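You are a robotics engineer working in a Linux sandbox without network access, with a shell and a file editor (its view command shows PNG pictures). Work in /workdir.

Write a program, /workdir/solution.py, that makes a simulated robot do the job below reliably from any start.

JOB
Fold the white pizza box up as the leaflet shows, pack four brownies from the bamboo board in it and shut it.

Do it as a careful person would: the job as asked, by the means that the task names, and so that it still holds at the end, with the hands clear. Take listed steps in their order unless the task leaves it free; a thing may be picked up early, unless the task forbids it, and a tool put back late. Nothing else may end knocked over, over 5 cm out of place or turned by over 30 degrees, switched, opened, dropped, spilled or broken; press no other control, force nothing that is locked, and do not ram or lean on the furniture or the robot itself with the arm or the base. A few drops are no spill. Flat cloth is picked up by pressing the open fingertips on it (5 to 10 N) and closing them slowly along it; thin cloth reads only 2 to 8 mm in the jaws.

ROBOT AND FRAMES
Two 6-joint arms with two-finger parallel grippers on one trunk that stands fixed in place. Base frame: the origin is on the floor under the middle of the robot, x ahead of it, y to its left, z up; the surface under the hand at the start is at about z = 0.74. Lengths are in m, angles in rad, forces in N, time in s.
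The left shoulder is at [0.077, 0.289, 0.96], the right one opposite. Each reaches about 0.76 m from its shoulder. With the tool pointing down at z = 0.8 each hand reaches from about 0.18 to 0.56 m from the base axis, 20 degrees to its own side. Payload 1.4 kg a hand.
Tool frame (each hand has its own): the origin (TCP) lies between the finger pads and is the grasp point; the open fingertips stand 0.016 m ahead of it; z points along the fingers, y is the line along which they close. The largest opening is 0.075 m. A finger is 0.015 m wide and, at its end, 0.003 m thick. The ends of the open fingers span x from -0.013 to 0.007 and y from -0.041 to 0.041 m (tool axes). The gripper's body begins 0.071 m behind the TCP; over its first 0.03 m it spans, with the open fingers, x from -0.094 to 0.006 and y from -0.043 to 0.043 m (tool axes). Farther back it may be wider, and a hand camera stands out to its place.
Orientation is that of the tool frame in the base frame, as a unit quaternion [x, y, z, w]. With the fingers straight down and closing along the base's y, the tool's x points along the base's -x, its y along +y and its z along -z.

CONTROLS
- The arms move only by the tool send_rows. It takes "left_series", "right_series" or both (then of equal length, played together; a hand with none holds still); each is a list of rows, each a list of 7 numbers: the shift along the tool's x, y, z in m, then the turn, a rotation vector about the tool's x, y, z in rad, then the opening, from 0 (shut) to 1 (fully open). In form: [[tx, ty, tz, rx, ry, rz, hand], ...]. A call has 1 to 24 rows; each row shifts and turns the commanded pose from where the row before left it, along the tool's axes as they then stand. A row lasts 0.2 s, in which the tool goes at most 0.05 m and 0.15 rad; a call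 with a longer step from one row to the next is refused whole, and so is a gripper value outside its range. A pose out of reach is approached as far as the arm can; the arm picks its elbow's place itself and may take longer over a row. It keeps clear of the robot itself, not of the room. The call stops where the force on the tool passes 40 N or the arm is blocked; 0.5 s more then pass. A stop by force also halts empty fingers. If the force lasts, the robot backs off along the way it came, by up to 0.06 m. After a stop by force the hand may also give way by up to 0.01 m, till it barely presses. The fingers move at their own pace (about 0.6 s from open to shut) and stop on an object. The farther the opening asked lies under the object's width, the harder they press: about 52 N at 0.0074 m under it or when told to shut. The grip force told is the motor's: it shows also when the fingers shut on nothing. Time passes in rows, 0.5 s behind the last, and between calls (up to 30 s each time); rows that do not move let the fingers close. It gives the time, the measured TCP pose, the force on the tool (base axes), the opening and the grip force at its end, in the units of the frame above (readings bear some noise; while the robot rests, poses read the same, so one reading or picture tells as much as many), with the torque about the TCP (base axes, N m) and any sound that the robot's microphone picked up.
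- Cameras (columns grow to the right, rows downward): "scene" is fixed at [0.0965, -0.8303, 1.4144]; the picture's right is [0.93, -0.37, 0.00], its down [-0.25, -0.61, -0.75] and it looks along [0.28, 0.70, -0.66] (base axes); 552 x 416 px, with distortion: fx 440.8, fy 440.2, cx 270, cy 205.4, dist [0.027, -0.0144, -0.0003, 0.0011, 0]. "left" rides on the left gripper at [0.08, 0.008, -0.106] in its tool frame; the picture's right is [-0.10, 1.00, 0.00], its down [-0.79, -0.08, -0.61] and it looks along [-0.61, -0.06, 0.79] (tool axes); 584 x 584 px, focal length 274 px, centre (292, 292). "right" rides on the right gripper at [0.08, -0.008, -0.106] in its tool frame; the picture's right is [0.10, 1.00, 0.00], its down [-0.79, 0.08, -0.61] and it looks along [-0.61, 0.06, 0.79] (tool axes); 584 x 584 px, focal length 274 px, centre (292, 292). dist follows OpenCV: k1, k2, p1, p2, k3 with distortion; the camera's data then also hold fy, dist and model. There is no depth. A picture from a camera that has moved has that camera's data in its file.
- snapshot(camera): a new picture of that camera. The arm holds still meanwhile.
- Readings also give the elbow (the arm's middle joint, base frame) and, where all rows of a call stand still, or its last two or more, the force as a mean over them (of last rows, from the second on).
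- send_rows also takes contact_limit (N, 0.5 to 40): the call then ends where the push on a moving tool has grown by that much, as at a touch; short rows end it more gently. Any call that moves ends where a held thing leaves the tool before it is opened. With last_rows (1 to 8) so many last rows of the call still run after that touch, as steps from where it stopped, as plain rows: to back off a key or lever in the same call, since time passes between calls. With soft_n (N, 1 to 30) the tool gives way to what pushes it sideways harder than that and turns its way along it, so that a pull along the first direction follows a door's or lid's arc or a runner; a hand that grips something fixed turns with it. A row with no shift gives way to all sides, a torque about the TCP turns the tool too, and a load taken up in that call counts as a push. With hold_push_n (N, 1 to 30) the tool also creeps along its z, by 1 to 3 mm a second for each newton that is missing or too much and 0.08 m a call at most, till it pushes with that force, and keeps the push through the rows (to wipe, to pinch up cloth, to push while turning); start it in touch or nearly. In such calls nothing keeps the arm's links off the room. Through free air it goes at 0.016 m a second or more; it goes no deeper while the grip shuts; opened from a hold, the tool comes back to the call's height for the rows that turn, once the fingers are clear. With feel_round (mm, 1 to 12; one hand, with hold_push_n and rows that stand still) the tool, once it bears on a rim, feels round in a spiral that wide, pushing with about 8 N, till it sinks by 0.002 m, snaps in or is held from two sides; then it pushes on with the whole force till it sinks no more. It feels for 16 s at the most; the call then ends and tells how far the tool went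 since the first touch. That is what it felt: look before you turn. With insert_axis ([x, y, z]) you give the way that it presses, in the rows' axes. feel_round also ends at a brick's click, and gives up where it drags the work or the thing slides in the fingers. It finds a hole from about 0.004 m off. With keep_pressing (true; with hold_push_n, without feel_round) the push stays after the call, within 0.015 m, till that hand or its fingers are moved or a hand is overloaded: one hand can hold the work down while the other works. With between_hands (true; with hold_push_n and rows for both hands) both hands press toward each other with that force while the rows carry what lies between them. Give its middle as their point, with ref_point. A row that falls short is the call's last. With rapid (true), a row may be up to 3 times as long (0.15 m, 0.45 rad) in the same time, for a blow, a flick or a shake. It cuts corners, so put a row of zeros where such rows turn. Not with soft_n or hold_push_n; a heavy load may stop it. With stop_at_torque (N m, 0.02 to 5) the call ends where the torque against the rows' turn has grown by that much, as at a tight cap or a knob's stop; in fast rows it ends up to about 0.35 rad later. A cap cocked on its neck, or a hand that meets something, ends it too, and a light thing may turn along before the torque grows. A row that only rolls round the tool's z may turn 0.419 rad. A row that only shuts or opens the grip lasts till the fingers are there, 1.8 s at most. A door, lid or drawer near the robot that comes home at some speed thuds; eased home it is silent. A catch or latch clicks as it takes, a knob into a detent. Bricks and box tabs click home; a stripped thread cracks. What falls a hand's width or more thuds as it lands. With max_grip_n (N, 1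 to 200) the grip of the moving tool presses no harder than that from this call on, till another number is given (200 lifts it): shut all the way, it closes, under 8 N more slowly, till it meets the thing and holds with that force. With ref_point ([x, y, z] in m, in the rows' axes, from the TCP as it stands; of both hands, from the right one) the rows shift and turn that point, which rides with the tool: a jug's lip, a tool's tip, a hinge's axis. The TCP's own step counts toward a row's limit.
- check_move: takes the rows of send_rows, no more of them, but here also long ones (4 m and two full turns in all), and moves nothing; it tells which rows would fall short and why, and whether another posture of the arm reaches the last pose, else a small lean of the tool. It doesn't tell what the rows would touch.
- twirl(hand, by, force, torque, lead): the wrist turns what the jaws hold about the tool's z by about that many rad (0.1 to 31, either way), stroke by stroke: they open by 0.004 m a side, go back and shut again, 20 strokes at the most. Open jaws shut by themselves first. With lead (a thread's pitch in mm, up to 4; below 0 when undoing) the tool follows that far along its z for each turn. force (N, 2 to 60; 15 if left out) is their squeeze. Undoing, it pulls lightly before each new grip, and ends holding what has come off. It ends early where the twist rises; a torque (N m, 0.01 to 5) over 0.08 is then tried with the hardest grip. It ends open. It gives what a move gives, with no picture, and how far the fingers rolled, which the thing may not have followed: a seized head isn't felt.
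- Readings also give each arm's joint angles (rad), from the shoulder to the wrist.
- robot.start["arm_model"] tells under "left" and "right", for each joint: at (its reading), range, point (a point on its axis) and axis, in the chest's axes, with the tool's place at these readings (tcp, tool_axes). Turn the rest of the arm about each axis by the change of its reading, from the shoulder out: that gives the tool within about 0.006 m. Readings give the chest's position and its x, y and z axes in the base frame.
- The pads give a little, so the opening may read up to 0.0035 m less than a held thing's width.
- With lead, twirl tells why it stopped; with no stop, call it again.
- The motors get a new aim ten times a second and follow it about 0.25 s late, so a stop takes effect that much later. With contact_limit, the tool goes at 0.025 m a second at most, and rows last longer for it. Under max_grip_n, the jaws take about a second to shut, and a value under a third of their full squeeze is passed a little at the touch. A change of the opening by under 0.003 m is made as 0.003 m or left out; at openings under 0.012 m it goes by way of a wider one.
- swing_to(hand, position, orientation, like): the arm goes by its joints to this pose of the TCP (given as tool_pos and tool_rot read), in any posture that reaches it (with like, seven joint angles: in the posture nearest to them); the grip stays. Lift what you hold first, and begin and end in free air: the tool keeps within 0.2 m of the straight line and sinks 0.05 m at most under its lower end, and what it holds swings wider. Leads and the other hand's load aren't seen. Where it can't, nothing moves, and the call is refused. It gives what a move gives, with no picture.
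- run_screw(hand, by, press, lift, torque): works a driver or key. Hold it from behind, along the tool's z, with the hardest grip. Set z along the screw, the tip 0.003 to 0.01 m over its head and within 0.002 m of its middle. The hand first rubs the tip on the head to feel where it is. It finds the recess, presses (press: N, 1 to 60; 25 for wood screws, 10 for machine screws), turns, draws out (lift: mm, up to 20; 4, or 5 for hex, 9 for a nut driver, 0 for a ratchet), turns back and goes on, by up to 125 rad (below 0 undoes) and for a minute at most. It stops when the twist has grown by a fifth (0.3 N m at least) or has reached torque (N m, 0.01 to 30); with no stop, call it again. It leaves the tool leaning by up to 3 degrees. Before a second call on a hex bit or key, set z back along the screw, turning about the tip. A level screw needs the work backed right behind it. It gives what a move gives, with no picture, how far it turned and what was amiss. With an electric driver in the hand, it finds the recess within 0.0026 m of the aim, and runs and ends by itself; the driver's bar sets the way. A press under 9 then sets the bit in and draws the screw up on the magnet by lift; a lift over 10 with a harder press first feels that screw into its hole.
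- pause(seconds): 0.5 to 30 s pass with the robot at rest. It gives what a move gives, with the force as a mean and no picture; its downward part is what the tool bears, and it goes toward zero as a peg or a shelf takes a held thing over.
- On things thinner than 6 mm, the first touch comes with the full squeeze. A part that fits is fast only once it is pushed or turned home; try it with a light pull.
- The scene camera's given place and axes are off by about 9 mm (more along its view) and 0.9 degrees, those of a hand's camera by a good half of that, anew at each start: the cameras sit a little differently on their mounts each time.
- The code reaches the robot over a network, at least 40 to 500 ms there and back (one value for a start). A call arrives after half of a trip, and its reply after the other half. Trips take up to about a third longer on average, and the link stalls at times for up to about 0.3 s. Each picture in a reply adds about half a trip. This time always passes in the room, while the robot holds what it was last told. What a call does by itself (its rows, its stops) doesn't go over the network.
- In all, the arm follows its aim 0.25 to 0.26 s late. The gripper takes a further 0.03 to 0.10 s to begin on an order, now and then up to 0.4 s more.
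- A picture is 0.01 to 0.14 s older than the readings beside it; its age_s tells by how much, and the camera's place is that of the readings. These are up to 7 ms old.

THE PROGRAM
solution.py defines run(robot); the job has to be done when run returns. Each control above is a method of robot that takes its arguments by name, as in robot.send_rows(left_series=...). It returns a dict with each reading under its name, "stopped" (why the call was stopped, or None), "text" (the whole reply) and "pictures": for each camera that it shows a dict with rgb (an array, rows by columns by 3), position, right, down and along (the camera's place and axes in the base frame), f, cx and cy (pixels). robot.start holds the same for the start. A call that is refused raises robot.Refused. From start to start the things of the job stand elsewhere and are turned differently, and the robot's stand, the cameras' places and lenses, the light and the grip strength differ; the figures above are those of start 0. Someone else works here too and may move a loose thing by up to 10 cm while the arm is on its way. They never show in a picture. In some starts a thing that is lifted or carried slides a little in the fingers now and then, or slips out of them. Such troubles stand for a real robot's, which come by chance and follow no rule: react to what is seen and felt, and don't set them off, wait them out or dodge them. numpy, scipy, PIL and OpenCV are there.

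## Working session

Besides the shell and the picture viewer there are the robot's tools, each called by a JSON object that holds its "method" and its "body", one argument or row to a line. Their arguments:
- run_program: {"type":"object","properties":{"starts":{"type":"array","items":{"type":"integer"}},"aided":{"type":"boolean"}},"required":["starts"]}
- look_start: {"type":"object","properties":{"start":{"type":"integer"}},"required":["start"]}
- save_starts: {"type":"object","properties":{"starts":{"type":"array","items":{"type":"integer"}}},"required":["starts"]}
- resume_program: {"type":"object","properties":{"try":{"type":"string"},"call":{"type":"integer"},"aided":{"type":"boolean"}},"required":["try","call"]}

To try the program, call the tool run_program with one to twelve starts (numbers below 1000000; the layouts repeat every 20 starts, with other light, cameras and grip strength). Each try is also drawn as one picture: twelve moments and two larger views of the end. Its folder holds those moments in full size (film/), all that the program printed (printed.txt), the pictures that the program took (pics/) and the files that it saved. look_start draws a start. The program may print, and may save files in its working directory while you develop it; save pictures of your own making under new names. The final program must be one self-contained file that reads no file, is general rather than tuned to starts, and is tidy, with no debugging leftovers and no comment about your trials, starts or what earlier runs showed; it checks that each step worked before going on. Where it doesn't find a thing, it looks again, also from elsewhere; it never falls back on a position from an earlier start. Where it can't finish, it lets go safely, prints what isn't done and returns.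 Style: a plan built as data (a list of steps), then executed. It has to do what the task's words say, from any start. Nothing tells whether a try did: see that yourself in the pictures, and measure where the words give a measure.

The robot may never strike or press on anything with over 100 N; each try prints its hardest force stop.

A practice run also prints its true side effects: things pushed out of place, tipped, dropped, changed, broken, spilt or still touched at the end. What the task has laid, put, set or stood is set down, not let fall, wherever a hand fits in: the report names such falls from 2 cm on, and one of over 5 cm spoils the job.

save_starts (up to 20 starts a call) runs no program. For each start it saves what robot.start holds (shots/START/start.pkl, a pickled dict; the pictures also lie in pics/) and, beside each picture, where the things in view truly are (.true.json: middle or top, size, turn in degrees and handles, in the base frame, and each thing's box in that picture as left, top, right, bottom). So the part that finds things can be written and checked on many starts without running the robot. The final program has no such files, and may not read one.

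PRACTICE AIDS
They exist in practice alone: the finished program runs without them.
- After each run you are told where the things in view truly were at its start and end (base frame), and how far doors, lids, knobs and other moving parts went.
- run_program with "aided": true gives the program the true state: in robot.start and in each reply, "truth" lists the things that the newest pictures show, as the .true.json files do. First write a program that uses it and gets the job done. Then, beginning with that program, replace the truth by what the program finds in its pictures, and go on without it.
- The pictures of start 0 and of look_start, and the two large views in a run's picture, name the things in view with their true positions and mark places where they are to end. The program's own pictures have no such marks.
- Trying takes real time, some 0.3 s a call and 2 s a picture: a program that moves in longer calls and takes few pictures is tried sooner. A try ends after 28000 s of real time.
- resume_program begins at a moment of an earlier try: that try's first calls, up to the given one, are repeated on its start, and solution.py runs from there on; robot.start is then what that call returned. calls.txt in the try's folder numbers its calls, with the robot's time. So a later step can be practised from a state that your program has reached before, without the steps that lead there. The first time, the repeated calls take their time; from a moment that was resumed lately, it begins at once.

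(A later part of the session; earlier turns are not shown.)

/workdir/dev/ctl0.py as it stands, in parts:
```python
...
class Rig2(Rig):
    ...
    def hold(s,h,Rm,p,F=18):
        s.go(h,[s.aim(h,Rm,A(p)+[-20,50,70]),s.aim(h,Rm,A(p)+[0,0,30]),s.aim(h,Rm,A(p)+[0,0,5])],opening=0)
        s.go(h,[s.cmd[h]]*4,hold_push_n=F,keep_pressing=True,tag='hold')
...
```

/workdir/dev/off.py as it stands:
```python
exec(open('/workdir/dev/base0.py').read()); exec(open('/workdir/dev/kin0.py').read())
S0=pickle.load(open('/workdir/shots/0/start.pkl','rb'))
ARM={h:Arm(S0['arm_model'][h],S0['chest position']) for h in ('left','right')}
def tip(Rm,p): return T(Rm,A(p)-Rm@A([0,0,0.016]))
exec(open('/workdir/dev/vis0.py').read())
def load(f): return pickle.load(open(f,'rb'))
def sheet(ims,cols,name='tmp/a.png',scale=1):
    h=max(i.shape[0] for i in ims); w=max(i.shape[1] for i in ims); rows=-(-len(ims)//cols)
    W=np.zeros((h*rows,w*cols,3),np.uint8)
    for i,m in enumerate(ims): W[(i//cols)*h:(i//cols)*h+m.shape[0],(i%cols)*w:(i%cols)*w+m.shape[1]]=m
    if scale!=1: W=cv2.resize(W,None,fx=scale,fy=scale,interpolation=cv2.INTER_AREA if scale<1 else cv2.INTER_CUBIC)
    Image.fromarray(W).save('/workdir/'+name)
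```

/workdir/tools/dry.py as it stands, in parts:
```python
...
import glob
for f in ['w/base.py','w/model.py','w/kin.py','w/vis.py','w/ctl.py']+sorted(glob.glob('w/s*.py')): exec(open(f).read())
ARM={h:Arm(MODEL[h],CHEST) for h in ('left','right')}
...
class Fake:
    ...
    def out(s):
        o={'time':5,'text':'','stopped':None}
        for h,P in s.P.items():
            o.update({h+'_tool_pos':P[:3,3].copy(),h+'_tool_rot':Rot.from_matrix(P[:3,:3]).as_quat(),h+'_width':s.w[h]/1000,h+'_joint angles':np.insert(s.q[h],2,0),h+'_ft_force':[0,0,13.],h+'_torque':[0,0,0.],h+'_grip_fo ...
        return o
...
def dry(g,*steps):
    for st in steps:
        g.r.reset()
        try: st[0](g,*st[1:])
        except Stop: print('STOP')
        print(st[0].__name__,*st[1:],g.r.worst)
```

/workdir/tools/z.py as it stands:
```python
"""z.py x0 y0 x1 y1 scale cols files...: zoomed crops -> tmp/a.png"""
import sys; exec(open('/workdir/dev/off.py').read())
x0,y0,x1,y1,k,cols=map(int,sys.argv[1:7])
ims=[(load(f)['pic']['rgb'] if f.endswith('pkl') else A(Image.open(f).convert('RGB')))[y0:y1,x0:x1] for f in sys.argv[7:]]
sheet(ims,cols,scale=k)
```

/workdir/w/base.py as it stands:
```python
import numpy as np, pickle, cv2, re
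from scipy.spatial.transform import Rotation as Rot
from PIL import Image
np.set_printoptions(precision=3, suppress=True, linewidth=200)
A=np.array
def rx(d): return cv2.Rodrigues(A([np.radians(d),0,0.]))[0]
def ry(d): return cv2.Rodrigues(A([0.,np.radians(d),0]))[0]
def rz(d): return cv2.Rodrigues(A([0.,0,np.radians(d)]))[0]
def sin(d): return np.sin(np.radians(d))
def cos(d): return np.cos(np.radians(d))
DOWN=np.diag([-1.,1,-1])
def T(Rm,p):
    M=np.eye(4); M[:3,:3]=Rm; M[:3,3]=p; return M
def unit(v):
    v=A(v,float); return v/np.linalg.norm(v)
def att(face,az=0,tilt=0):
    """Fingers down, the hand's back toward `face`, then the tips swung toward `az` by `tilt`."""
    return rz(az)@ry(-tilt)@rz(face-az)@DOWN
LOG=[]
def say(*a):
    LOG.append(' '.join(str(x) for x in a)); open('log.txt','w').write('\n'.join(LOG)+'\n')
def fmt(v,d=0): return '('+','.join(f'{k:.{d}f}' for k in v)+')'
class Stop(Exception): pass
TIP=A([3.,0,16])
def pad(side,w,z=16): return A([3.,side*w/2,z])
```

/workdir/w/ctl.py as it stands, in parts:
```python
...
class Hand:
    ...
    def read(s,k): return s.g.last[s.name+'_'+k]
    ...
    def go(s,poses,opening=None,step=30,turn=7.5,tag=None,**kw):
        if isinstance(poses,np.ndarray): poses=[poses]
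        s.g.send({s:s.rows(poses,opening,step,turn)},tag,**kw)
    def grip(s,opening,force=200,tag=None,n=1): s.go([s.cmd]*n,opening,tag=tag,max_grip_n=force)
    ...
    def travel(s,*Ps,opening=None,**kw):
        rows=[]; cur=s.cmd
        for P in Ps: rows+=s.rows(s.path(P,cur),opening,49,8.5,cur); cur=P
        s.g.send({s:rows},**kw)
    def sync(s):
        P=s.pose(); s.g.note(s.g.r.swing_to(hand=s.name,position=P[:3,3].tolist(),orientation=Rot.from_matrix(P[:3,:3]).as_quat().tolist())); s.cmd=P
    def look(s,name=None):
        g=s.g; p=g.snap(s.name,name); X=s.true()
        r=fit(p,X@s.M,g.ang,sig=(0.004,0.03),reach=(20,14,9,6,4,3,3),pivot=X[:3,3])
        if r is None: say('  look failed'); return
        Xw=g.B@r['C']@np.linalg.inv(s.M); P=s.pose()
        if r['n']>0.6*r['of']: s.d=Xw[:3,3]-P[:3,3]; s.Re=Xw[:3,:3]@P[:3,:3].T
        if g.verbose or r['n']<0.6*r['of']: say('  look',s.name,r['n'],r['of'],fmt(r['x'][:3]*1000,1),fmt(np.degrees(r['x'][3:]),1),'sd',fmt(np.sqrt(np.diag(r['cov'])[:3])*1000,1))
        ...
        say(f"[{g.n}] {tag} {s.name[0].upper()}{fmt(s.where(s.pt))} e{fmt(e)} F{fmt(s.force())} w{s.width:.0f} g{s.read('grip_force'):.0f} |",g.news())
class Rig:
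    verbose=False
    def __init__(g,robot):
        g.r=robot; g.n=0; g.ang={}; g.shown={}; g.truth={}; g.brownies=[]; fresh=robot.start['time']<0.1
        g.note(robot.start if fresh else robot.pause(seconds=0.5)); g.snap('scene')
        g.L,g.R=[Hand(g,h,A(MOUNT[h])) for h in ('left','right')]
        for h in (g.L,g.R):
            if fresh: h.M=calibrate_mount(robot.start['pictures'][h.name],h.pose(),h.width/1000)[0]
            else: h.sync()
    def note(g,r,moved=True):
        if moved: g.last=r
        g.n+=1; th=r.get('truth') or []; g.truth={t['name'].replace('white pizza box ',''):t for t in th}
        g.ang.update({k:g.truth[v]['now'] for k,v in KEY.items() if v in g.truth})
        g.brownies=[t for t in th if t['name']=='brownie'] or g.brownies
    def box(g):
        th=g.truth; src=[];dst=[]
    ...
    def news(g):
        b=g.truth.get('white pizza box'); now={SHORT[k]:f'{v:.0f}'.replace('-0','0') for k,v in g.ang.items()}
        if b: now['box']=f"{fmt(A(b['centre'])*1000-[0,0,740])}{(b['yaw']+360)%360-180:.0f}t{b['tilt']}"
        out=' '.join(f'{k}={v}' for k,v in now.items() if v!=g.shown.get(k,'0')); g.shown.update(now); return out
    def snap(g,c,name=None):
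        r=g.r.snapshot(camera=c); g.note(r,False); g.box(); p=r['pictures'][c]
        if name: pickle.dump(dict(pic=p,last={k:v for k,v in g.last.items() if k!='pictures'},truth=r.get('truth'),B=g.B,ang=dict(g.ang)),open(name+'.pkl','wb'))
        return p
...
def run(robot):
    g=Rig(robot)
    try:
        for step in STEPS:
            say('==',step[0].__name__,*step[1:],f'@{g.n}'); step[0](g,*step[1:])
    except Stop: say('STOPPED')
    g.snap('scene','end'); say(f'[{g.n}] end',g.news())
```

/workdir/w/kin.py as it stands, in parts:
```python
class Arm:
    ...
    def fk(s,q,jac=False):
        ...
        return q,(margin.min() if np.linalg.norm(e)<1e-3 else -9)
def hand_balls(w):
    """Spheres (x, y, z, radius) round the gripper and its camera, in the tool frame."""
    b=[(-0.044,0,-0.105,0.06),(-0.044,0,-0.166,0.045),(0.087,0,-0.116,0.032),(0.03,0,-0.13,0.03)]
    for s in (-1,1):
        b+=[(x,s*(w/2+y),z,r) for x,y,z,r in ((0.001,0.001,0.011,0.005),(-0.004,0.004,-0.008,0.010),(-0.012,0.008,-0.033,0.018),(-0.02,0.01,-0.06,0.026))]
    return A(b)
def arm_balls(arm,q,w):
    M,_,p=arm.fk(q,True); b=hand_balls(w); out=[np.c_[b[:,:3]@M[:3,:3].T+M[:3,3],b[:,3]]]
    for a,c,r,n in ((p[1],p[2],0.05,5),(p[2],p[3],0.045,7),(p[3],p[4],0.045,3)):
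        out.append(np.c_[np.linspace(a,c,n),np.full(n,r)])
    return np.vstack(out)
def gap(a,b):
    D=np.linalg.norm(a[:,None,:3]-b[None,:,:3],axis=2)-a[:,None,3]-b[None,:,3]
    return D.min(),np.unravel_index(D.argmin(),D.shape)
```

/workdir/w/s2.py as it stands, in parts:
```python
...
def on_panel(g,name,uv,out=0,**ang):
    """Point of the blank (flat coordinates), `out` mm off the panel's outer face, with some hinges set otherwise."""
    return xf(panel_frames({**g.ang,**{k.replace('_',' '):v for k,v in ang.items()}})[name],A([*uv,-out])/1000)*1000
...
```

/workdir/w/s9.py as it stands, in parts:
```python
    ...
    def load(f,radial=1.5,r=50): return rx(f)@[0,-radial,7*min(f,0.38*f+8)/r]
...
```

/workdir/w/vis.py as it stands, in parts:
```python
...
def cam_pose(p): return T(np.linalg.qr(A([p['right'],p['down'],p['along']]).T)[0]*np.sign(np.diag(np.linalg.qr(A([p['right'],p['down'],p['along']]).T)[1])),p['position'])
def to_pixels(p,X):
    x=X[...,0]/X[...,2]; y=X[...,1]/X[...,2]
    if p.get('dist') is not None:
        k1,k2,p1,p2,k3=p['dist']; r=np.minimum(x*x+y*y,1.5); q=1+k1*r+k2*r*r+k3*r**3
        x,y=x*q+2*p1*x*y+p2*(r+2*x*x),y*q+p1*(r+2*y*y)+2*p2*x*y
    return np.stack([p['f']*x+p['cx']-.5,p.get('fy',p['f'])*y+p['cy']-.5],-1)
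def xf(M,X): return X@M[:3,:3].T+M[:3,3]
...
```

View /workdir/runs/035_start0/film.png

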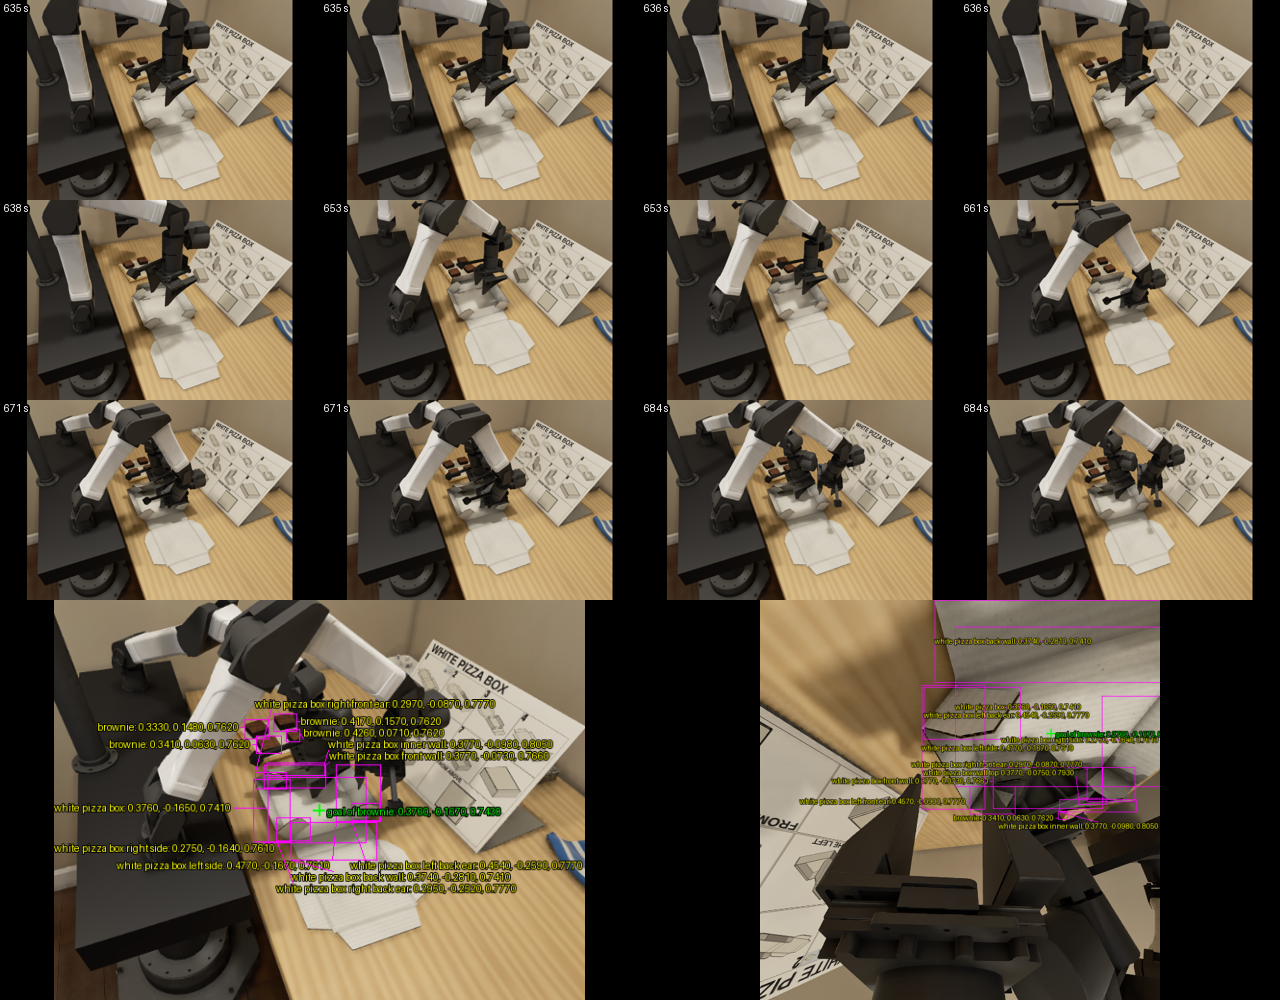

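```bash
cd /workdir; python3 tools/z.py 170 0 480 290 2 2 runs/035_start0/film/09*.png runs/035_start0/film/11*.png; python3 - <<'P'
exec(open('tools/dry.py').read())
e=pickle.load(open('runs/035_start0/end.pkl','rb')); l=e['last']
B={}
for h in ('left','right'):
    q=A(l[h+'_joint angles'])[[0,1,3,4,5,6]]; print(h,np.degrees(q)); M,_,p=ARM[h].fk(q,True); print(p); B[h]=arm_balls(ARM[h],q,l[h+'_width'])
print(gap(B['left'],B['right']))
P
```

```text
left [ 52.483  68.698  45.894  57.525 101.815  51.509]
[[ 0.06   0.3    0.919]
 [ 0.072  0.284  0.96 ]
 [ 0.222  0.089  1.056]
 [ 0.373 -0.107  1.008]
 [ 0.403 -0.147  0.94 ]
 [ 0.388 -0.115  0.901]]
right [  1.719  37.873  88.923  48.873  60.676 -63.484]
[[ 0.06  -0.3    0.919]
 [ 0.08  -0.299  0.96 ]
 [ 0.242 -0.295  1.168]
 [ 0.474 -0.288  1.07 ]
 [ 0.519 -0.286  0.999]
 [ 0.481 -0.27   0.965]]
(np.float64(0.03153781017978545), (np.int64(26), np.int64(0)))
```

View /workdir/tmp/a.png

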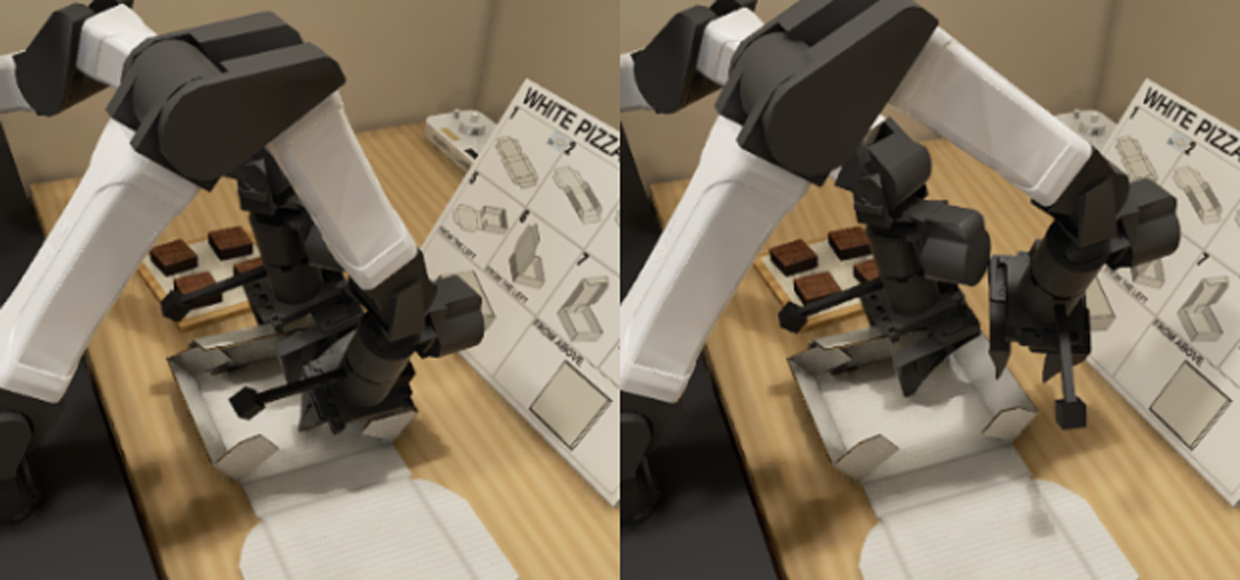

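```bash
cd /workdir; python3 - <<'P'
s=open('w/kin.py').read()
i=s.index('def hand_balls'); j=s.index('def gap')
s=s[:i]+'''def hand_balls(w):
    """Spheres (x, y, z, radius) round the gripper and its camera, in the tool frame."""
    b=[(-0.044,0,-0.11,0.04),(-0.044,0,-0.16,0.034),(0.085,0,-0.114,0.024),(0.03,0,-0.125,0.016)]
    for s in (-1,1):
        b+=[(x,s*(w/2+y),z,r) for x,y,z,r in ((0.001,0.001,0.011,0.005),(-0.004,0.004,-0.008,0.010),(-0.012,0.008,-0.033,0.018),(-0.02,0.01,-0.06,0.024))]
        b+=[(x,s*0.036,-0.088,0.02) for x in (-0.08,-0.044,-0.008)]+[(x,s*(w/2+0.012),-0.08,0.018) for x in (-0.078,-0.046)]
    return A(b)
def arm_balls(arm,q,w):
    M,J,p=arm.fk(q,True); b=hand_balls(w); out=[np.c_[b[:,:3]@M[:3,:3].T+M[:3,3],b[:,3]]]; a5=J[3:,4]*np.sign(J[3:,4]@(p[4]-p[5]))
    for a,c,r,n in ((p[1],p[2],0.05,5),(p[2],p[3],0.045,7),(p[3],p[4],0.04,3),(p[4]-0.04*a5,p[4]+0.025*a5,0.04,3)):
        out.append(np.c_[np.linspace(a,c,n),np.full(n,r)])
    return np.vstack(out)
'''+s[j:]
open('w/kin.py','w').write(s)
P
cat > tools/balls.py <<'P'
exec(open('tools/dry.py').read()); import sys
ims=[]
for f in sys.argv[1:]:
    e=pickle.load(open(f,'rb')); l=e['last']; p=e['pic']; k=3; im=cv2.resize(np.clip(p['rgb'].astype(float)**0.7*5.3,0,255).astype(np.uint8),None,fx=k,fy=k,interpolation=cv2.INTER_CUBIC); B={}
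    for h,c in (('left',(255,0,0)),('right',(0,255,0))):
        q=A(l[h+'_joint angles'])[[0,1,3,4,5,6]]; b=B[h]=arm_balls(ARM[h],q,l[h+'_width']); X=xf(np.linalg.inv(cam_pose(p)),b[:,:3]); uv=to_pixels(p,X)
        for i,(u,x,r) in enumerate(zip(uv,X,b[:,3])):
            if not 22<=i<32: cv2.circle(im,tuple((u*k).astype(int).tolist()),int(r/x[2]*p['f']*k),c,1)
    print(gap(B['left'],B['right'])); ims.append(im[:k*270,k*200:k*450])
Image.fromarray(np.hstack(ims)).save('tmp/a.png')
P
python3 tools/balls.py runs/035_start0/end.pkl runs/033_start0/end.pkl
```

```text
(np.float64(0.0024431693720413546), (np.int64(39), np.int64(17)))
(np.float64(0.3690177998799384), (np.int64(11), np.int64(20)))
```

View /workdir/tmp/a.png

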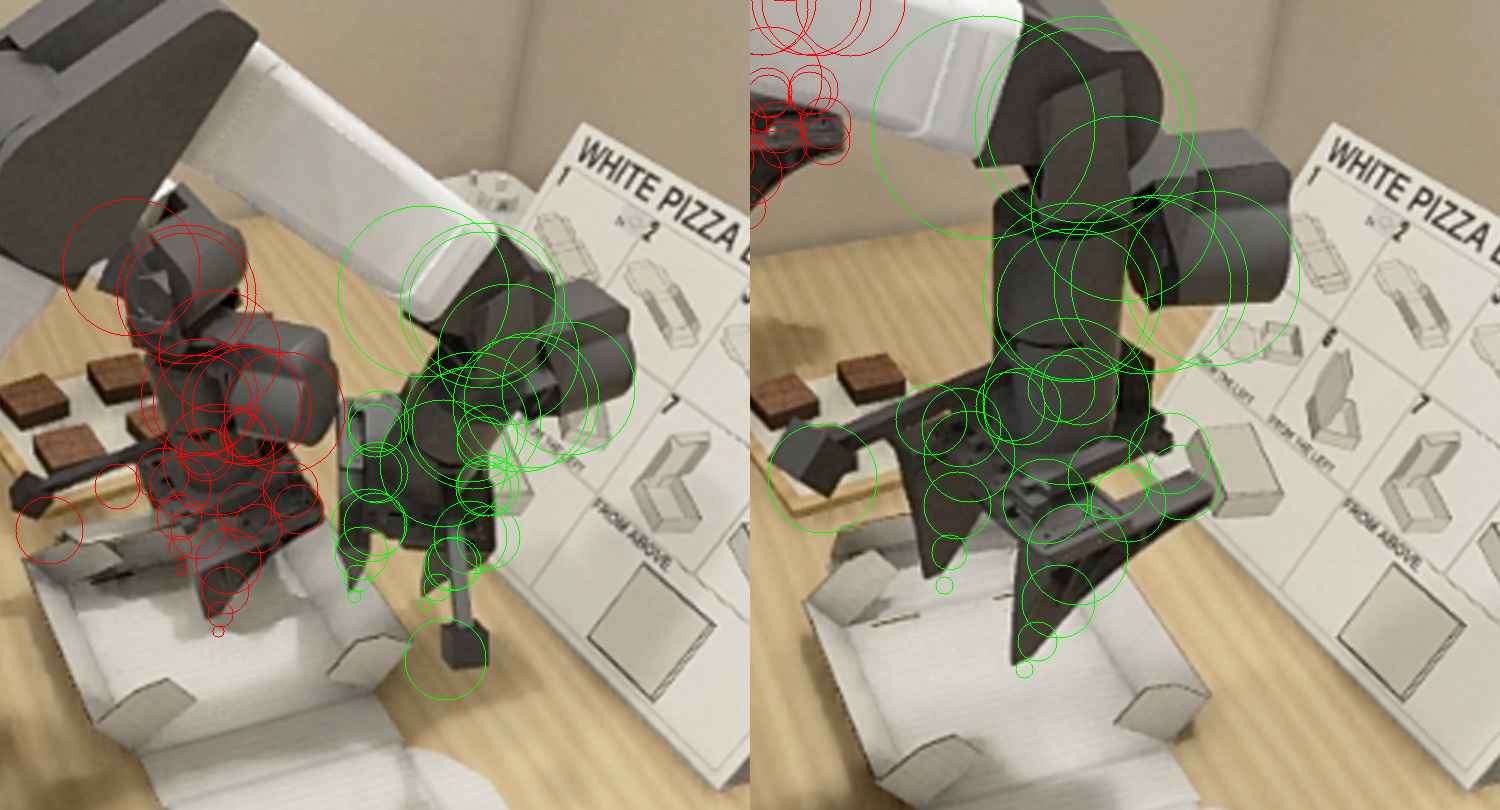

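```bash
cd /workdir; tail -16 runs/035_start0/calls.txt | cut -c1-110; cat >> w/s9.py <<'P'
def close_wall(g,wall):
    h=g.R; su=1 if wall=='far' else -1; Rm=att(0,0,5); ear=wall+' back ear'
    def at(a,e=90,dz=0): return h.at(Rm,on_panel(g,ear,(su*109,-124),-1.4,**{wall:a,ear:e})+[0,0,dz])
    a0,e0=g.ang[wall],g.ang[ear]
    h.travel(at(a0,e0,45),opening=36,max_grip_n=200); h.look(); h.go(at(a0,e0),step=15,tag='at')
    h.go([at(a0)]*2,0,max_grip_n=10,tag='pinch')
    h.go([at(a) for a in np.linspace(a0,92,9)],step=5,tag='in'); g.snap('scene',wall)
    h.go([at(a) for a in (86,80,76)],step=5,tag='back')
    h.go(at(76),36,max_grip_n=200,tag='let go'); h.go(at(76,90,55),step=15,tag='up')
P
./b "(slide,(0.38,-0.155,0)),(pin,'Rb',25),(clamp_front,),(lift_r,),(close_wall,'far'),(close_wall,'near')"; tools/d "{'far':52,'near':52,'front':39,'rim':32,'inner':46,'far back ear':85,'near back ear':85}"
```

```text
455 659.3 s send_rows
456 661.1 s send_rows
457 661.2 s snapshot
458 663.5 s send_rows
459 663.6 s snapshot
460 666.1 s send_rows
461 669.3 s send_rows
462 670.9 s send_rows
463 671.0 s snapshot
464 672.5 s send_rows
465 674.7 s send_rows
466 676.5 s send_rows
467 679.1 s send_rows
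468 680.3 s send_rows
469 683.5 s send_rows
470 683.6 s snapshot
slide (0.38, -0.155, 0) {'rq': (19, (5, 'j', 3)), 'rplat': (69, 11), 'gap': (226, (13, 11, 33))}
pin Rb 25 {'rq': (40, (16, 'j', 3)), 'rplat': (69, 21), 'gap': (257, (16, 11, 19))}
clamp_front {'lq': (19, (23, 'j', 3)), 'lplat': (43, 30), 'gap': (5, (28, 7, 19))}
lift_r {'rq': (48, (32, 'j', 3)), 'rplat': (69, 31), 'gap': (19, (32, 39, 18))}
close_wall far {'rq': (36, (33, 'j', 3)), 'rplat': (69, 34), 'gap': (-1, (40, 39, 19))}
close_wall near {'rq': (41, (41, 'j', 3)), 'rplat': (13, 42), 'gap': (-2, (41, 39, 16))}
```

```bash
cd /workdir; sed -i "s/Rm=att(0,0,5); ear=wall+' back ear'/Rm=att(0,90-su*35,14); ear=wall+' back ear'/; s/\*\*{wall:a,ear:e})+\[0,0,dz\])/**{wall:a,ear:e})-dz*Rm[:,2])/" w/s9.py; ./b "(slide,(0.38,-0.155,0)),(pin,'Rb',25),(clamp_front,),(lift_r,),(close_wall,'far'),(close_wall,'near')"; tools/d "{'far':52,'near':52,'front':39,'rim':32,'inner':46,'far back ear':85,'near back ear':85}" | tail -2
python3 - <<'P'
s=open('/workdir/w/ctl.py').read()
s=s.replace("""            else: h.sync()""","""            elif h.name[0].upper() not in KEEP: h.sync()""").replace("class Rig:","KEEP=''\nclass Rig:")
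open('/workdir/w/ctl.py','w').write(s)
P
grep -n "sync" w/*.py
```

```text
close_wall far {'rq': (43, (33, 'j', 3)), 'rplat': (71, 34), 'gap': (21, (40, 39, 19))}
close_wall near {'rq': (35, (48, 'j', 3)), 'rplat': (47, 44), 'gap': (20, (44, 39, 17))}
w/ctl.py:59:    def sync(s):
w/ctl.py:80:            elif h.name[0].upper() not in KEEP: h.sync()
```

```bash
cd /workdir; python3 - <<'P'
s=open('/workdir/w/ctl.py').read()
s=s.replace("""            elif h.name[0].upper() not in KEEP: h.sync()""","""            elif STATE: h.__dict__.update({k:(A(v) if k!='hold' else (A(v[0]),A(v[1]))) for k,v in STATE[h.name].items()}); h.opening=float(h.opening)
            else: h.sync()
        if STATE: g.ang={**STATE['ang'],**g.ang}""").replace("KEEP=''\n","STATE=None\nSTATES={}\n")
s=s.replace("""    def note(g,r,moved=True):
""","""    def keep(g):
        L=lambda v:np.round(v,6).tolist() if v is not None else 0
        if hasattr(g,'R'): STATES[g.n]={**{h.name:{'cmd':L(h.cmd),'d':L(h.d),'Re':L(h.Re),'M':L(h.M),'opening':L(h.opening),'hold':[L(h.hold[0]),L(h.hold[1])]} for h in (g.L,g.R)},'ang':dict(g.ang)}
    def note(g,r,moved=True):
""")
s=s.replace("        g.brownies=[t for t in th if t['name']=='brownie'] or g.brownies\n","        g.brownies=[t for t in th if t['name']=='brownie'] or g.brownies; g.keep()\n")
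s=s.replace("            say('==',step[0].__name__,*step[1:],f'@{g.n}');","            g.keep(); say('==',step[0].__name__,*step[1:],f'@{g.n}');")
s=s.replace("    g.snap('scene','end'); say(f'[{g.n}] end',g.news())","    g.snap('scene','end'); say(f'[{g.n}] end',g.news()); pickle.dump(STATES,open('states.pkl','wb'))")
open('/workdir/w/ctl.py','w').write(s)
P
cat > b <<'P'
#!/bin/bash
# ./b "STEPS expr" [run n]   (n: the log's call number in that run; prints the call to resume from)
cd /workdir; cat w/base.py w/model.py w/kin.py w/vis.py w/ctl.py w/s*.py > solution.py
[ -n "$2" ] && python3 - $2 $3 <<'Q'
import sys,pickle,glob
d=glob.glob(f'runs/{sys.argv[1]}_*')[0]; S=pickle.load(open(d+'/states.pkl','rb')); n=int(sys.argv[2])
last=int(open(d+'/calls.txt').read().strip().split('\n')[-1].split()[0])
open('solution.py','a').write(f'STATE={S[n]!r}\n'); print('resume',d[5:],last-max(S)+n)
Q
[ -n "$1" ] && echo "STEPS=[$1]" >> solution.py; python3 -m py_compile solution.py
P
./b "(slide,(0.38,-0.155,0)),(pin,'Rb',25),(clamp_front,),(lift_r,),(close_wall,'far'),(close_wall,'near')"
```

```text
(no output)
```

{"method": "resume_program", "body": {
  "try": "033_start0",
  "call": 430,
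  "aided": true
}}

```text
start 0: the program ran to its end; ended at 703 s after 57 calls; force stops 0; side effects: bake box is still touched; bake box front is still touched; picture: runs/036_start0/film.png
truly, at the start (base frame, m): white pizza box middle [0.397, -0.187, 0.741], turned 178.0 degrees; brownie middle [0.341, 0.063, 0.762], turned -86.0 degrees; white pizza box inside top [0.397, -0.188, 0.743], turned 178.0 degrees; brownie middle [0.426, 0.071, 0.762], turned -81.0 degrees; brownie middle [0.417, 0.157, 0.762], turned -88.0 degrees; brownie middle [0.333, 0.148, 0.762], turned -79.0 degrees; bamboo board middle [0.38, 0.11, 0.746], turned -83.0 degrees; white pizza box right side middle [0.286, -0.182, 0.741], turned to 0.0 degrees (shut 90.0, open 0.0); white pizza box front wall middle [0.402, -0.071, 0.741], turned to -0.0 degrees (shut 90.0, open 0.0); white pizza box right front ear middle [0.291, -0.065, 0.741], turned to -0.0 degrees (shut 90.0, open 0.0); white pizza box back wall middle [0.392, -0.302, 0.741], turned to -0.0 degrees (shut 90.0, open 0.0); white pizza box wall top middle [0.403, -0.044, 0.741], turned to -0.0 degrees (shut 90.0, open 0.0); white pizza box right back ear middle [0.282, -0.297, 0.741], turned to 0.0 degrees (shut 90.0, open 0.0); white pizza box left side middle [0.507, -0.191, 0.741], turned to 0.0 degrees (shut 90.0, open 0.0); white pizza box inner wall middle [0.404, -0.017, 0.741], turned to 0.0 degrees (shut 90.0, open 0.0); white pizza box left front ear middle [0.512, -0.074, 0.741], turned to -0.0 degrees (shut 90.0, open 0.0)
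truly, at the end (base frame, m): white pizza box middle [0.375, -0.165, 0.741], turned 179.0 degrees; brownie middle [0.341, 0.063, 0.762], turned -86.0 degrees; white pizza box inside top [0.375, -0.166, 0.743], turned 179.0 degrees; brownie middle [0.426, 0.071, 0.762], turned -81.0 degrees; brownie middle [0.417, 0.157, 0.762], turned -88.0 degrees; brownie middle [0.333, 0.148, 0.762], turned -79.0 degrees; white pizza box front wall middle [0.376, -0.072, 0.766], turned to 87.8 degrees (shut 90.0, open 0.0); white pizza box inner wall middle [0.376, -0.096, 0.805], turned to 41.0 degrees (shut 90.0, open 0.0); white pizza box right back ear middle [0.303, -0.254, 0.774], turned to 85.4 degrees (shut 90.0, open 0.0); white pizza box left front ear middle [0.451, -0.087, 0.776], turned to 110.0 degrees (shut 90.0, open 0.0); white pizza box right front ear middle [0.307, -0.083, 0.774], turned to 104.0 degrees (shut 90.0, open 0.0); white pizza box back wall middle [0.374, -0.281, 0.741], turned to 0.0 degrees (shut 90.0, open 0.0); white pizza box left side middle [0.474, -0.166, 0.762], turned to 58.4 degrees (shut 90.0, open 0.0); white pizza box right side middle [0.279, -0.164, 0.764], turned to 68.0 degrees (shut 90.0, open 0.0); white pizza box left back ear middle [0.45, -0.256, 0.776], turned to 86.2 degrees (shut 90.0, open 0.0); white pizza box lid middle [0.372, -0.391, 0.742], turned to -0.0 degrees (shut 90.0, open 0.0)
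truly, parts that move: white pizza box right side turns from 90 (shut) to 0 (open) degrees: 0 at the start, 0 to 69.6 on the way, 68 at the end; white pizza box front wall turns from 90 (shut) to 0 (open) degrees: -0 at the start, -0 to 88.5 on the way, 87.8 at the end; white pizza box right front ear turns from 90 (shut) to 0 (open) degrees: -0 at the start, -0 to 113.3 on the way, 104 at the end; white pizza box back wall turns from 90 (shut) to 0 (open) degrees: -0 at the start, -0 to -0 on the way, 0 at the end; white pizza box wall top turns from 90 (shut) to 0 (open) degrees: -0 at the start, -0 to 32.1 on the way, 27.3 at the end; white pizza box right back ear turns from 90 (shut) to 0 (open) degrees: 0 at the start, 0 to 89.7 on the way, 85.4 at the end; white pizza box left side turns from 90 (shut) to 0 (open) degrees: 0 at the start, 0 to 61.3 on the way, 58.4 at the end; white pizza box inner wall turns from 90 (shut) to 0 (open) degrees: 0 at the start, 0 to 46.5 on the way, 41 at the end
```

```bash
cd /workdir; ./lg
```

```text
== slide (0.38, -0.155, 0) @4
[12] land R(-1,-20,1) e(-2,2,5) F(-1,-0,11) w75 g0 | N=52 Nf=83 Fb=89 Nb=90 F=53 Ff=90 fr=39 rim=32 in=46 box=(382,-220,1)-2t0
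[13] slide R(-5,-42,4) e(-5,-18,8) F(1,-8,19) w74 g0 | fr=38 box=(376,-183,1)-1t0
[14] slide R(-6,-22,4) e(-10,-20,9) F(1,-8,19) w74 g0 | Nf=82 box=(375,-165,1)-1t0
[15] slide R(-6,-22,5) e(-14,-21,10) F(-2,-8,20) w74 g0 | 
[18] slid R(6,-8,80) e(1,-2,-1) F(1,1,-1) w75 g0 | box=(375,-164,2)-1t0
== pin Rb 25 @18
[26] land R(-5,-42,-3) e(-5,22,20) F(1,0,30) w0 g37 | Fb=83 box=(375,-164,1)-1t0
== clamp_front @26
[30] behind L(-0,134,38) e(-0,1,1) F(-3,3,0) w75 g0 | Fb=82
[31] lift L(-0,106,50) e(-2,15,0) F(-3,7,2) w75 g2 | Nf=95 Ff=94 fr=68
[32] lift L(-1,90,51) e(-1,17,-0) F(-3,6,3) w75 g2 | Nf=113 Ff=113 fr=88 rim=28 in=42
[34] down L(0,15,6) e(-0,17,1) F(2,3,6) w75 g1 | N=53 rim=27 in=41
[35] press L(1,17,2) e(7,-5,15) F(-1,5,19) w75 g1 | Nf=112 Ff=112
[36] press L(-3,22,-7) e(11,-15,22) F(-1,6,28) w75 g0 | 
== lift_r @36
== close_wall far @38
[41] at R(72,-93,41) e(0,1,1) F(-1,-0,0) w36 g0 | Fb=81 box=(375,-165,1)-1t0
[42] pinch R(71,-88,41) e(-0,0,-0) F(1,-1,-1) w24 g0 | 
[43] in R(57,-90,29) e(7,-1,6) F(-1,-1,15) w6 g13 | Fb=86 F=61 Ff=109
[45] back R(59,-90,31) e(2,-2,-1) F(-1,-0,0) w6 g12 | F=60 Ff=110
[46] let go R(58,-89,31) e(1,-1,-0) F(-1,-0,0) w36 g0 | 
[47] up R(49,-100,83) e(-1,-1,-2) F(0,0,-1) w36 g0 | 
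== close_wall near @47
[50] at R(-72,-89,40) e(-0,-0,-1) F(-1,0,2) w36 g0 | 
[51] pinch R(-72,-92,40) e(-1,-3,-1) F(-1,-1,1) w4 g12 | N=52 Nb=83
[52] in R(-59,-89,29) e(-9,-1,7) F(2,-1,12) w6 g11 | N=70 Nf=103 Nb=86 F=59
[54] back R(-61,-89,31) e(-3,-1,-1) F(0,0,-0) w6 g11 | N=68 Nf=104 Nb=85 F=58
[55] let go R(-59,-89,31) e(-2,-1,-1) F(1,-0,-1) w36 g0 | 
[56] up R(-50,-99,83) e(-0,-0,-2) F(-1,-1,-0) w36 g0 | 
[57] end 
```

```bash
cd /workdir; python3 - <<'P'
s=open('w/s9.py').read()
i=s.index('def close_wall')
s=s[:i]+'''def close_wall(g,wall):
    h=g.R; su=1 if wall=='far' else -1; Rm=att(0,90-su*35,14); ear=wall+' back ear'
    def at(a,e=90,dz=0,F=0): return h.at(Rm,on_panel(g,ear,(su*101,-134),-1.4,**{wall:a,ear:e})-dz*Rm[:,2],push=[0,0,-F])
    a0,e0=g.ang[wall],g.ang[ear]
    h.travel(at(a0,e0,45),opening=36,max_grip_n=200); h.look(); h.go([at(a0,e0),at(a0)],step=15,tag='at')
    h.grip(0,22,tag='pinch')
    for A_ in ((58,63,68),(73,78,82),(86,90,92)): h.go([at(a,F=7) for a in A_],step=5,tag='in')
    g.snap('scene',wall)
    h.go([at(a,F=3) for a in (88,84,80)],step=5,tag='back')
    h.go([at(80)]*2,36,max_grip_n=200,tag='let go'); h.go(at(80,90,60),step=15,tag='up')
'''
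open('w/s9.py','w').write(s)
P
./b "(close_wall,'far'),(close_wall,'near')" 036 38
```

```text
resume 036_start0 468
```

{"method": "resume_program", "body": {
  "try": "036_start0",
  "call": 468,
  "aided": true
}}

```text
start 0: the program ran to its end; ended at 709 s after 25 calls; force stops 0; side effects: bake box is still touched; bake box front is still touched; picture: runs/037_start0/film.png
truly, at the start (base frame, m): white pizza box middle [0.397, -0.187, 0.741], turned 178.0 degrees; brownie middle [0.341, 0.063, 0.762], turned -86.0 degrees; white pizza box inside top [0.397, -0.188, 0.743], turned 178.0 degrees; brownie middle [0.426, 0.071, 0.762], turned -81.0 degrees; brownie middle [0.417, 0.157, 0.762], turned -88.0 degrees; brownie middle [0.333, 0.148, 0.762], turned -79.0 degrees; bamboo board middle [0.38, 0.11, 0.746], turned -83.0 degrees; white pizza box right side middle [0.286, -0.182, 0.741], turned to 0.0 degrees (shut 90.0, open 0.0); white pizza box front wall middle [0.402, -0.071, 0.741], turned to -0.0 degrees (shut 90.0, open 0.0); white pizza box right front ear middle [0.291, -0.065, 0.741], turned to -0.0 degrees (shut 90.0, open 0.0); white pizza box back wall middle [0.392, -0.302, 0.741], turned to -0.0 degrees (shut 90.0, open 0.0); white pizza box wall top middle [0.403, -0.044, 0.741], turned to -0.0 degrees (shut 90.0, open 0.0); white pizza box right back ear middle [0.282, -0.297, 0.741], turned to 0.0 degrees (shut 90.0, open 0.0); white pizza box left side middle [0.507, -0.191, 0.741], turned to 0.0 degrees (shut 90.0, open 0.0); white pizza box inner wall middle [0.404, -0.017, 0.741], turned to 0.0 degrees (shut 90.0, open 0.0); white pizza box left front ear middle [0.512, -0.074, 0.741], turned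 to -0.0 degrees (shut 90.0, open 0.0)
truly, at the end (base frame, m): white pizza box middle [0.375, -0.166, 0.741], turned 179.0 degrees; brownie middle [0.341, 0.063, 0.762], turned -86.0 degrees; white pizza box inside top [0.375, -0.167, 0.743], turned 179.0 degrees; brownie middle [0.426, 0.071, 0.762], turned -81.0 degrees; brownie middle [0.417, 0.157, 0.762], turned -88.0 degrees; brownie middle [0.333, 0.148, 0.762], turned -79.0 degrees; white pizza box front wall middle [0.376, -0.073, 0.766], turned to 87.7 degrees (shut 90.0, open 0.0); white pizza box inner wall middle [0.376, -0.097, 0.805], turned to 41.1 degrees (shut 90.0, open 0.0); white pizza box wall top middle [0.376, -0.074, 0.793], turned to 27.0 degrees (shut 90.0, open 0.0); white pizza box left front ear middle [0.439, -0.079, 0.771], turned to 91.0 degrees (shut 90.0, open 0.0); white pizza box right front ear middle [0.313, -0.077, 0.771], turned to 91.0 degrees (shut 90.0, open 0.0); white pizza box right back ear middle [0.307, -0.258, 0.771], turned to 79.4 degrees (shut 90.0, open 0.0); white pizza box back wall middle [0.373, -0.281, 0.742], turned to 0.0 degrees (shut 90.0, open 0.0); white pizza box left side middle [0.466, -0.167, 0.765], turned to 77.7 degrees (shut 90.0, open 0.0); white pizza box right side middle [0.283, -0.164, 0.765], turned to 77.8 degrees (shut 90.0, open 0.0); white pizza box left back ear middle [0.438, -0.255, 0.771], turned to 88.7 degrees (shut 90.0, open 0.0)
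truly, parts that move: white pizza box right side turns from 90 (shut) to 0 (open) degrees: 0 at the start, 0 to 88.9 on the way, 77.8 at the end; white pizza box front wall turns from 90 (shut) to 0 (open) degrees: -0 at the start, -0 to 88.5 on the way, 87.7 at the end; white pizza box right front ear turns from 90 (shut) to 0 (open) degrees: -0 at the start, -0 to 113.3 on the way, 91 at the end; white pizza box back wall turns from 90 (shut) to 0 (open) degrees: -0 at the start, -0 to -0 on the way, 0 at the end; white pizza box wall top turns from 90 (shut) to 0 (open) degrees: -0 at the start, -0 to 32.1 on the way, 27 at the end; white pizza box right back ear turns from 90 (shut) to 0 (open) degrees: 0 at the start, 0 to 89.7 on the way, 79.4 at the end; white pizza box left side turns from 90 (shut) to 0 (open) degrees: 0 at the start, 0 to 82.2 on the way, 77.7 at the end; white pizza box inner wall turns from 90 (shut) to 0 (open) degrees: 0 at the start, 0 to 46.5 on the way, 41.1 at the end
```

```bash
cd /workdir; ./lg
```

```text
== close_wall far @2
[5] at R(59,-87,40) e(-0,1,-1) F(1,-1,-1) w36 g0 | N=53 Nf=112 Fb=81 Nb=90 F=53 Ff=112 fr=88 rim=27 in=41 box=(375,-165,1)-1t0
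[6] pinch R(59,-91,39) e(-0,-3,-1) F(1,-0,1) w4 g23 | Fb=86
[7] in R(55,-93,35) e(8,-1,9) F(-2,-1,22) w4 g23 | Fb=85 F=57
[8] in R(47,-91,27) e(7,1,11) F(-4,-0,23) w6 g23 | Fb=87 F=67
[9] in R(39,-90,17) e(2,2,8) F(-2,2,20) w6 g24 | Fb=89 F=82
[11] back R(40,-91,20) e(-3,-0,-1) F(-3,3,1) w6 g23 | Ff=90
[12] let go R(44,-89,22) e(-0,-0,-2) F(-1,0,-1) w36 g0 | F=78 Ff=91
[13] up R(36,-101,79) e(1,-0,-2) F(1,1,-0) w36 g0 | 
== close_wall near @13
[16] at R(-60,-90,42) e(-1,-2,1) F(-1,0,1) w36 g0 | 
[17] pinch R(-60,-91,41) e(-1,-3,0) F(0,-0,1) w4 g25 | Nb=85
[18] in R(-54,-93,34) e(-8,-1,8) F(3,-2,14) w4 g24 | N=60 Nf=109 Nb=84
[19] in R(-39,-94,18) e(-0,-2,1) F(1,0,7) w5 g22 | N=81 Nf=90 Nb=82
[20] in R(-33,-95,11) e(3,-3,2) F(6,-0,9) w5 g23 | N=89 Nf=89 Nb=81 box=(375,-166,1)-1t0
[22] back R(-36,-98,17) e(6,-7,-4) F(2,1,-0) w4 g20 | N=84 Nb=79
[23] let go R(-43,-90,23) e(1,-1,-1) F(0,-0,1) w36 g0 | N=78 Nf=91
[24] up R(-36,-100,81) e(-0,0,-0) F(-0,-0,-1) w36 g0 | 
[25] end 
```

```bash
cd /workdir; cat >> w/s9.py <<'P'
def roll_over(g,u=0):
    h=g.L; R0=att(0,0,14); side=np.sign(R0[1,1])
    def at(z,t,w,Fv=7,Fz=0,v=93): return h.at(rx(-t)@R0,[u,v,z],pad(side,w),[0,-Fv,-Fz]),w
    def path(*P,**kw): h.go([p[0] for p in P],[p[1] for p in P],**{'step':5,'turn':4,**kw})
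    path(at(3,-2,75,6,3),at(10,-2,75),at(25,0,75),at(36,8,75),at(39,20,75),at(39,35,75),tag='tilt')
    path(at(39,35,62),at(39,35,50),at(39,35,50),tag='over',max_grip_n=30); g.snap('scene','r0')
    path(at(39,28,48),at(39,20,46,6,2),tag='roll')
    path(at(39,10,44,5,3),at(39,0,42,4,4),tag='roll'); g.snap('scene','r1')
    path(at(30,0,37,3,5),at(22,0,29,3,5),tag='roll')
    path(at(16,0,20,2,5),at(14,0,15,2,5),tag='roll'); g.snap('scene','r2')
    path(at(13,0,9,1,5),at(13,0,9,1,5),tag='roll'); h.grip(0,30,tag='click'); g.snap('scene','r3')
    path(at(13,0,30,0,0,100),at(13,0,30,0,0,100),tag='open'); path(at(70,0,30,0,0,100),step=15,tag='up')
P
sed -i "s/^PIN\['Rb'\].*/PIN['Rb']=('R',att(0,90,28),(0,-42),0)/" w/s9.py
./b "(slide,(0.38,-0.155,0)),(pin,'Rb',25),(clamp_front,),(lift_r,),(close_wall,'far'),(close_wall,'near'),(pin,'Rb',25),(roll_over,)"; tools/d "{'far':52,'near':52,'front':39,'rim':32,'inner':46,'far back ear':85,'near back ear':85}" | tail -3;  ./b "(pin,'Rb',25),(roll_over,)" 037 24
```

```text
close_wall near {'rq': (34, (52, 'j', 3)), 'rplat': (58, 44), 'gap': (19, (44, 39, 17))}
pin Rb 25 {'rq': (38, (54, 'j', 3)), 'rplat': (69, 59), 'gap': (19, (56, 39, 18))}
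roll_over {'lq': (32, (74, 'j', 3)), 'lplat': (43, 60), 'gap': (11, (60, 7, 19))}
resume 037_start0 492
```

{"method": "resume_program", "body": {
  "try": "037_start0",
  "call": 492,
  "aided": true
}}

```text
start 0: the program ran to its end; ended at 741 s after 26 calls; force stops 1, the hardest at 42 N; side effects: bake box is still touched; bake box front is still touched; bake box roll is still touched; bake box inner is still touched; picture: runs/038_start0/film.png
truly, at the start (base frame, m): white pizza box middle [0.397, -0.187, 0.741], turned 178.0 degrees; brownie middle [0.341, 0.063, 0.762], turned -86.0 degrees; white pizza box inside top [0.397, -0.188, 0.743], turned 178.0 degrees; brownie middle [0.426, 0.071, 0.762], turned -81.0 degrees; brownie middle [0.417, 0.157, 0.762], turned -88.0 degrees; brownie middle [0.333, 0.148, 0.762], turned -79.0 degrees; bamboo board middle [0.38, 0.11, 0.746], turned -83.0 degrees; white pizza box right side middle [0.286, -0.182, 0.741], turned to 0.0 degrees (shut 90.0, open 0.0); white pizza box front wall middle [0.402, -0.071, 0.741], turned to -0.0 degrees (shut 90.0, open 0.0); white pizza box right front ear middle [0.291, -0.065, 0.741], turned to -0.0 degrees (shut 90.0, open 0.0); white pizza box back wall middle [0.392, -0.302, 0.741], turned to -0.0 degrees (shut 90.0, open 0.0); white pizza box wall top middle [0.403, -0.044, 0.741], turned to -0.0 degrees (shut 90.0, open 0.0); white pizza box right back ear middle [0.282, -0.297, 0.741], turned to 0.0 degrees (shut 90.0, open 0.0); white pizza box left side middle [0.507, -0.191, 0.741], turned to 0.0 degrees (shut 90.0, open 0.0); white pizza box inner wall middle [0.404, -0.017, 0.741], turned to 0.0 degrees (shut 90.0, open 0.0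); white pizza box left front ear middle [0.512, -0.074, 0.741], turned to -0.0 degrees (shut 90.0, open 0.0)
truly, at the end (base frame, m): white pizza box middle [0.374, -0.167, 0.75], turned 179.0 degrees; brownie middle [0.341, 0.063, 0.762], turned -86.0 degrees; white pizza box inside top [0.374, -0.169, 0.752], turned 179.0 degrees; brownie middle [0.426, 0.071, 0.762], turned -81.0 degrees; brownie middle [0.417, 0.157, 0.762], turned -88.0 degrees; brownie middle [0.333, 0.148, 0.762], turned -79.0 degrees; white pizza box inner wall middle [0.376, -0.095, 0.812], turned to 98.0 degrees (shut 90.0, open 0.0); white pizza box wall top middle [0.376, -0.071, 0.81], turned to 2.5 degrees (shut 90.0, open 0.0); white pizza box front wall middle [0.376, -0.074, 0.783], turned to 79.2 degrees (shut 90.0, open 0.0); white pizza box right front ear middle [0.314, -0.081, 0.788], turned to 90.1 degrees (shut 90.0, open 0.0); white pizza box left front ear middle [0.438, -0.083, 0.788], turned to 90.1 degrees (shut 90.0, open 0.0); white pizza box back wall middle [0.372, -0.282, 0.741], turned to 5.5 degrees (shut 90.0, open 0.0); white pizza box right back ear middle [0.308, -0.261, 0.77], turned to 79.4 degrees (shut 90.0, open 0.0); white pizza box left back ear middle [0.438, -0.267, 0.769], turned to 71.1 degrees (shut 90.0, open 0.0); white pizza box right side middle [0.283, -0.168, 0.774], turned to 79.6 degrees (shut 90.0, open 0.0); white pizza box left side middle [0.465, -0.171, 0.774], turned to 79.6 degrees (shut 90.0, open 0.0)
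truly, parts that move: white pizza box right side turns from 90 (shut) to 0 (open) degrees: 0 at the start, 0 to 88.9 on the way, 79.6 at the end; white pizza box front wall turns from 90 (shut) to 0 (open) degrees: -0 at the start, -0 to 93.3 on the way, 79.2 at the end; white pizza box right front ear turns from 90 (shut) to 0 (open) degrees: -0 at the start, -0 to 111.9 on the way, 90.1 at the end; white pizza box back wall turns from 90 (shut) to 0 (open) degrees: -0 at the start, -0 to 5.5 on the way, 5.5 at the end; white pizza box wall top turns from 90 (shut) to 0 (open) degrees: -0 at the start, -0.7 to 27.3 on the way, 2.5 at the end; white pizza box right back ear turns from 90 (shut) to 0 (open) degrees: 0 at the start, 0 to 89.7 on the way, 79.4 at the end; white pizza box left side turns from 90 (shut) to 0 (open) degrees: 0 at the start, 0 to 82.2 on the way, 79.6 at the end; white pizza box inner wall turns from 90 (shut) to 0 (open) degrees: 0 at the start, 0 to 98 on the way, 98 at the end
```

```bash
cd /workdir; ./lg
```

```text
== pin Rb 25 @2
[10] land R(-5,-44,-4) e(-4,23,22) F(-0,-3,30) w0 g36 | N=78 Nf=91 Fb=73 Nb=79 F=78 Ff=91 fr=88 rim=27 in=41 box=(375,-166,1)-1t0
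== roll_over @10
[12] tilt L(-3,89,39) e(-4,14,-15) F(2,2,-2) w75 g2 | Nf=95 Fb=72 fr=90 rim=24
[13] over L(-3,94,39) e(-4,18,-15) F(2,7,4) w54 g25 | N=74 Nf=85 Fb=71 F=74 fr=77 rim=10 in=76
[15] roll L(-3,88,41) e(-3,12,-5) F(-0,6,6) w52 g27 | N=76 Nf=100 F=76 Ff=100 fr=87 rim=3 in=84
[16] roll L(-3,85,41) e(-2,5,5) F(1,2,10) w48 g27 | N=79 Nf=108 F=79 Ff=108 fr=93 rim=2 in=88
[18] roll L(-3,85,36) e(-1,1,18) F(-2,3,29) w47 g28 | Nf=104 Ff=104 fr=90 rim=0 in=93
[19] roll L(-3,82,31) e(-1,-6,22) F(-4,1,32) w47 g27 | Nf=102 Ff=102 fr=89 rim=-1 in=94
[21] roll L(-3,80,30) e(-0,-12,23) F(-4,-1,32) w47 g27 | Nf=101 Ff=101 fr=88 in=96
[22] click L(-3,80,30) e(-0,-12,23) F(-4,-0,31) w47 g27 | 
[24] open L(-2,89,32) e(-2,-10,20) F(-4,2,28) w47 g26 | N=80 F=80 rim=0 in=97
   ! stopped in row 4 (right hand): the force on the tool passed its limit at 42 N (the readings are from after the stop); the commanded pose is now the measured one
[25] up L(-1,87,58) e(-1,-12,-11) F(2,-1,-1) w46 g31 | Nf=90 bk=6 Ff=90 fr=79 rim=2 in=98 box=(374,-167,10)-1t6
STOPPED
[26] end 
```

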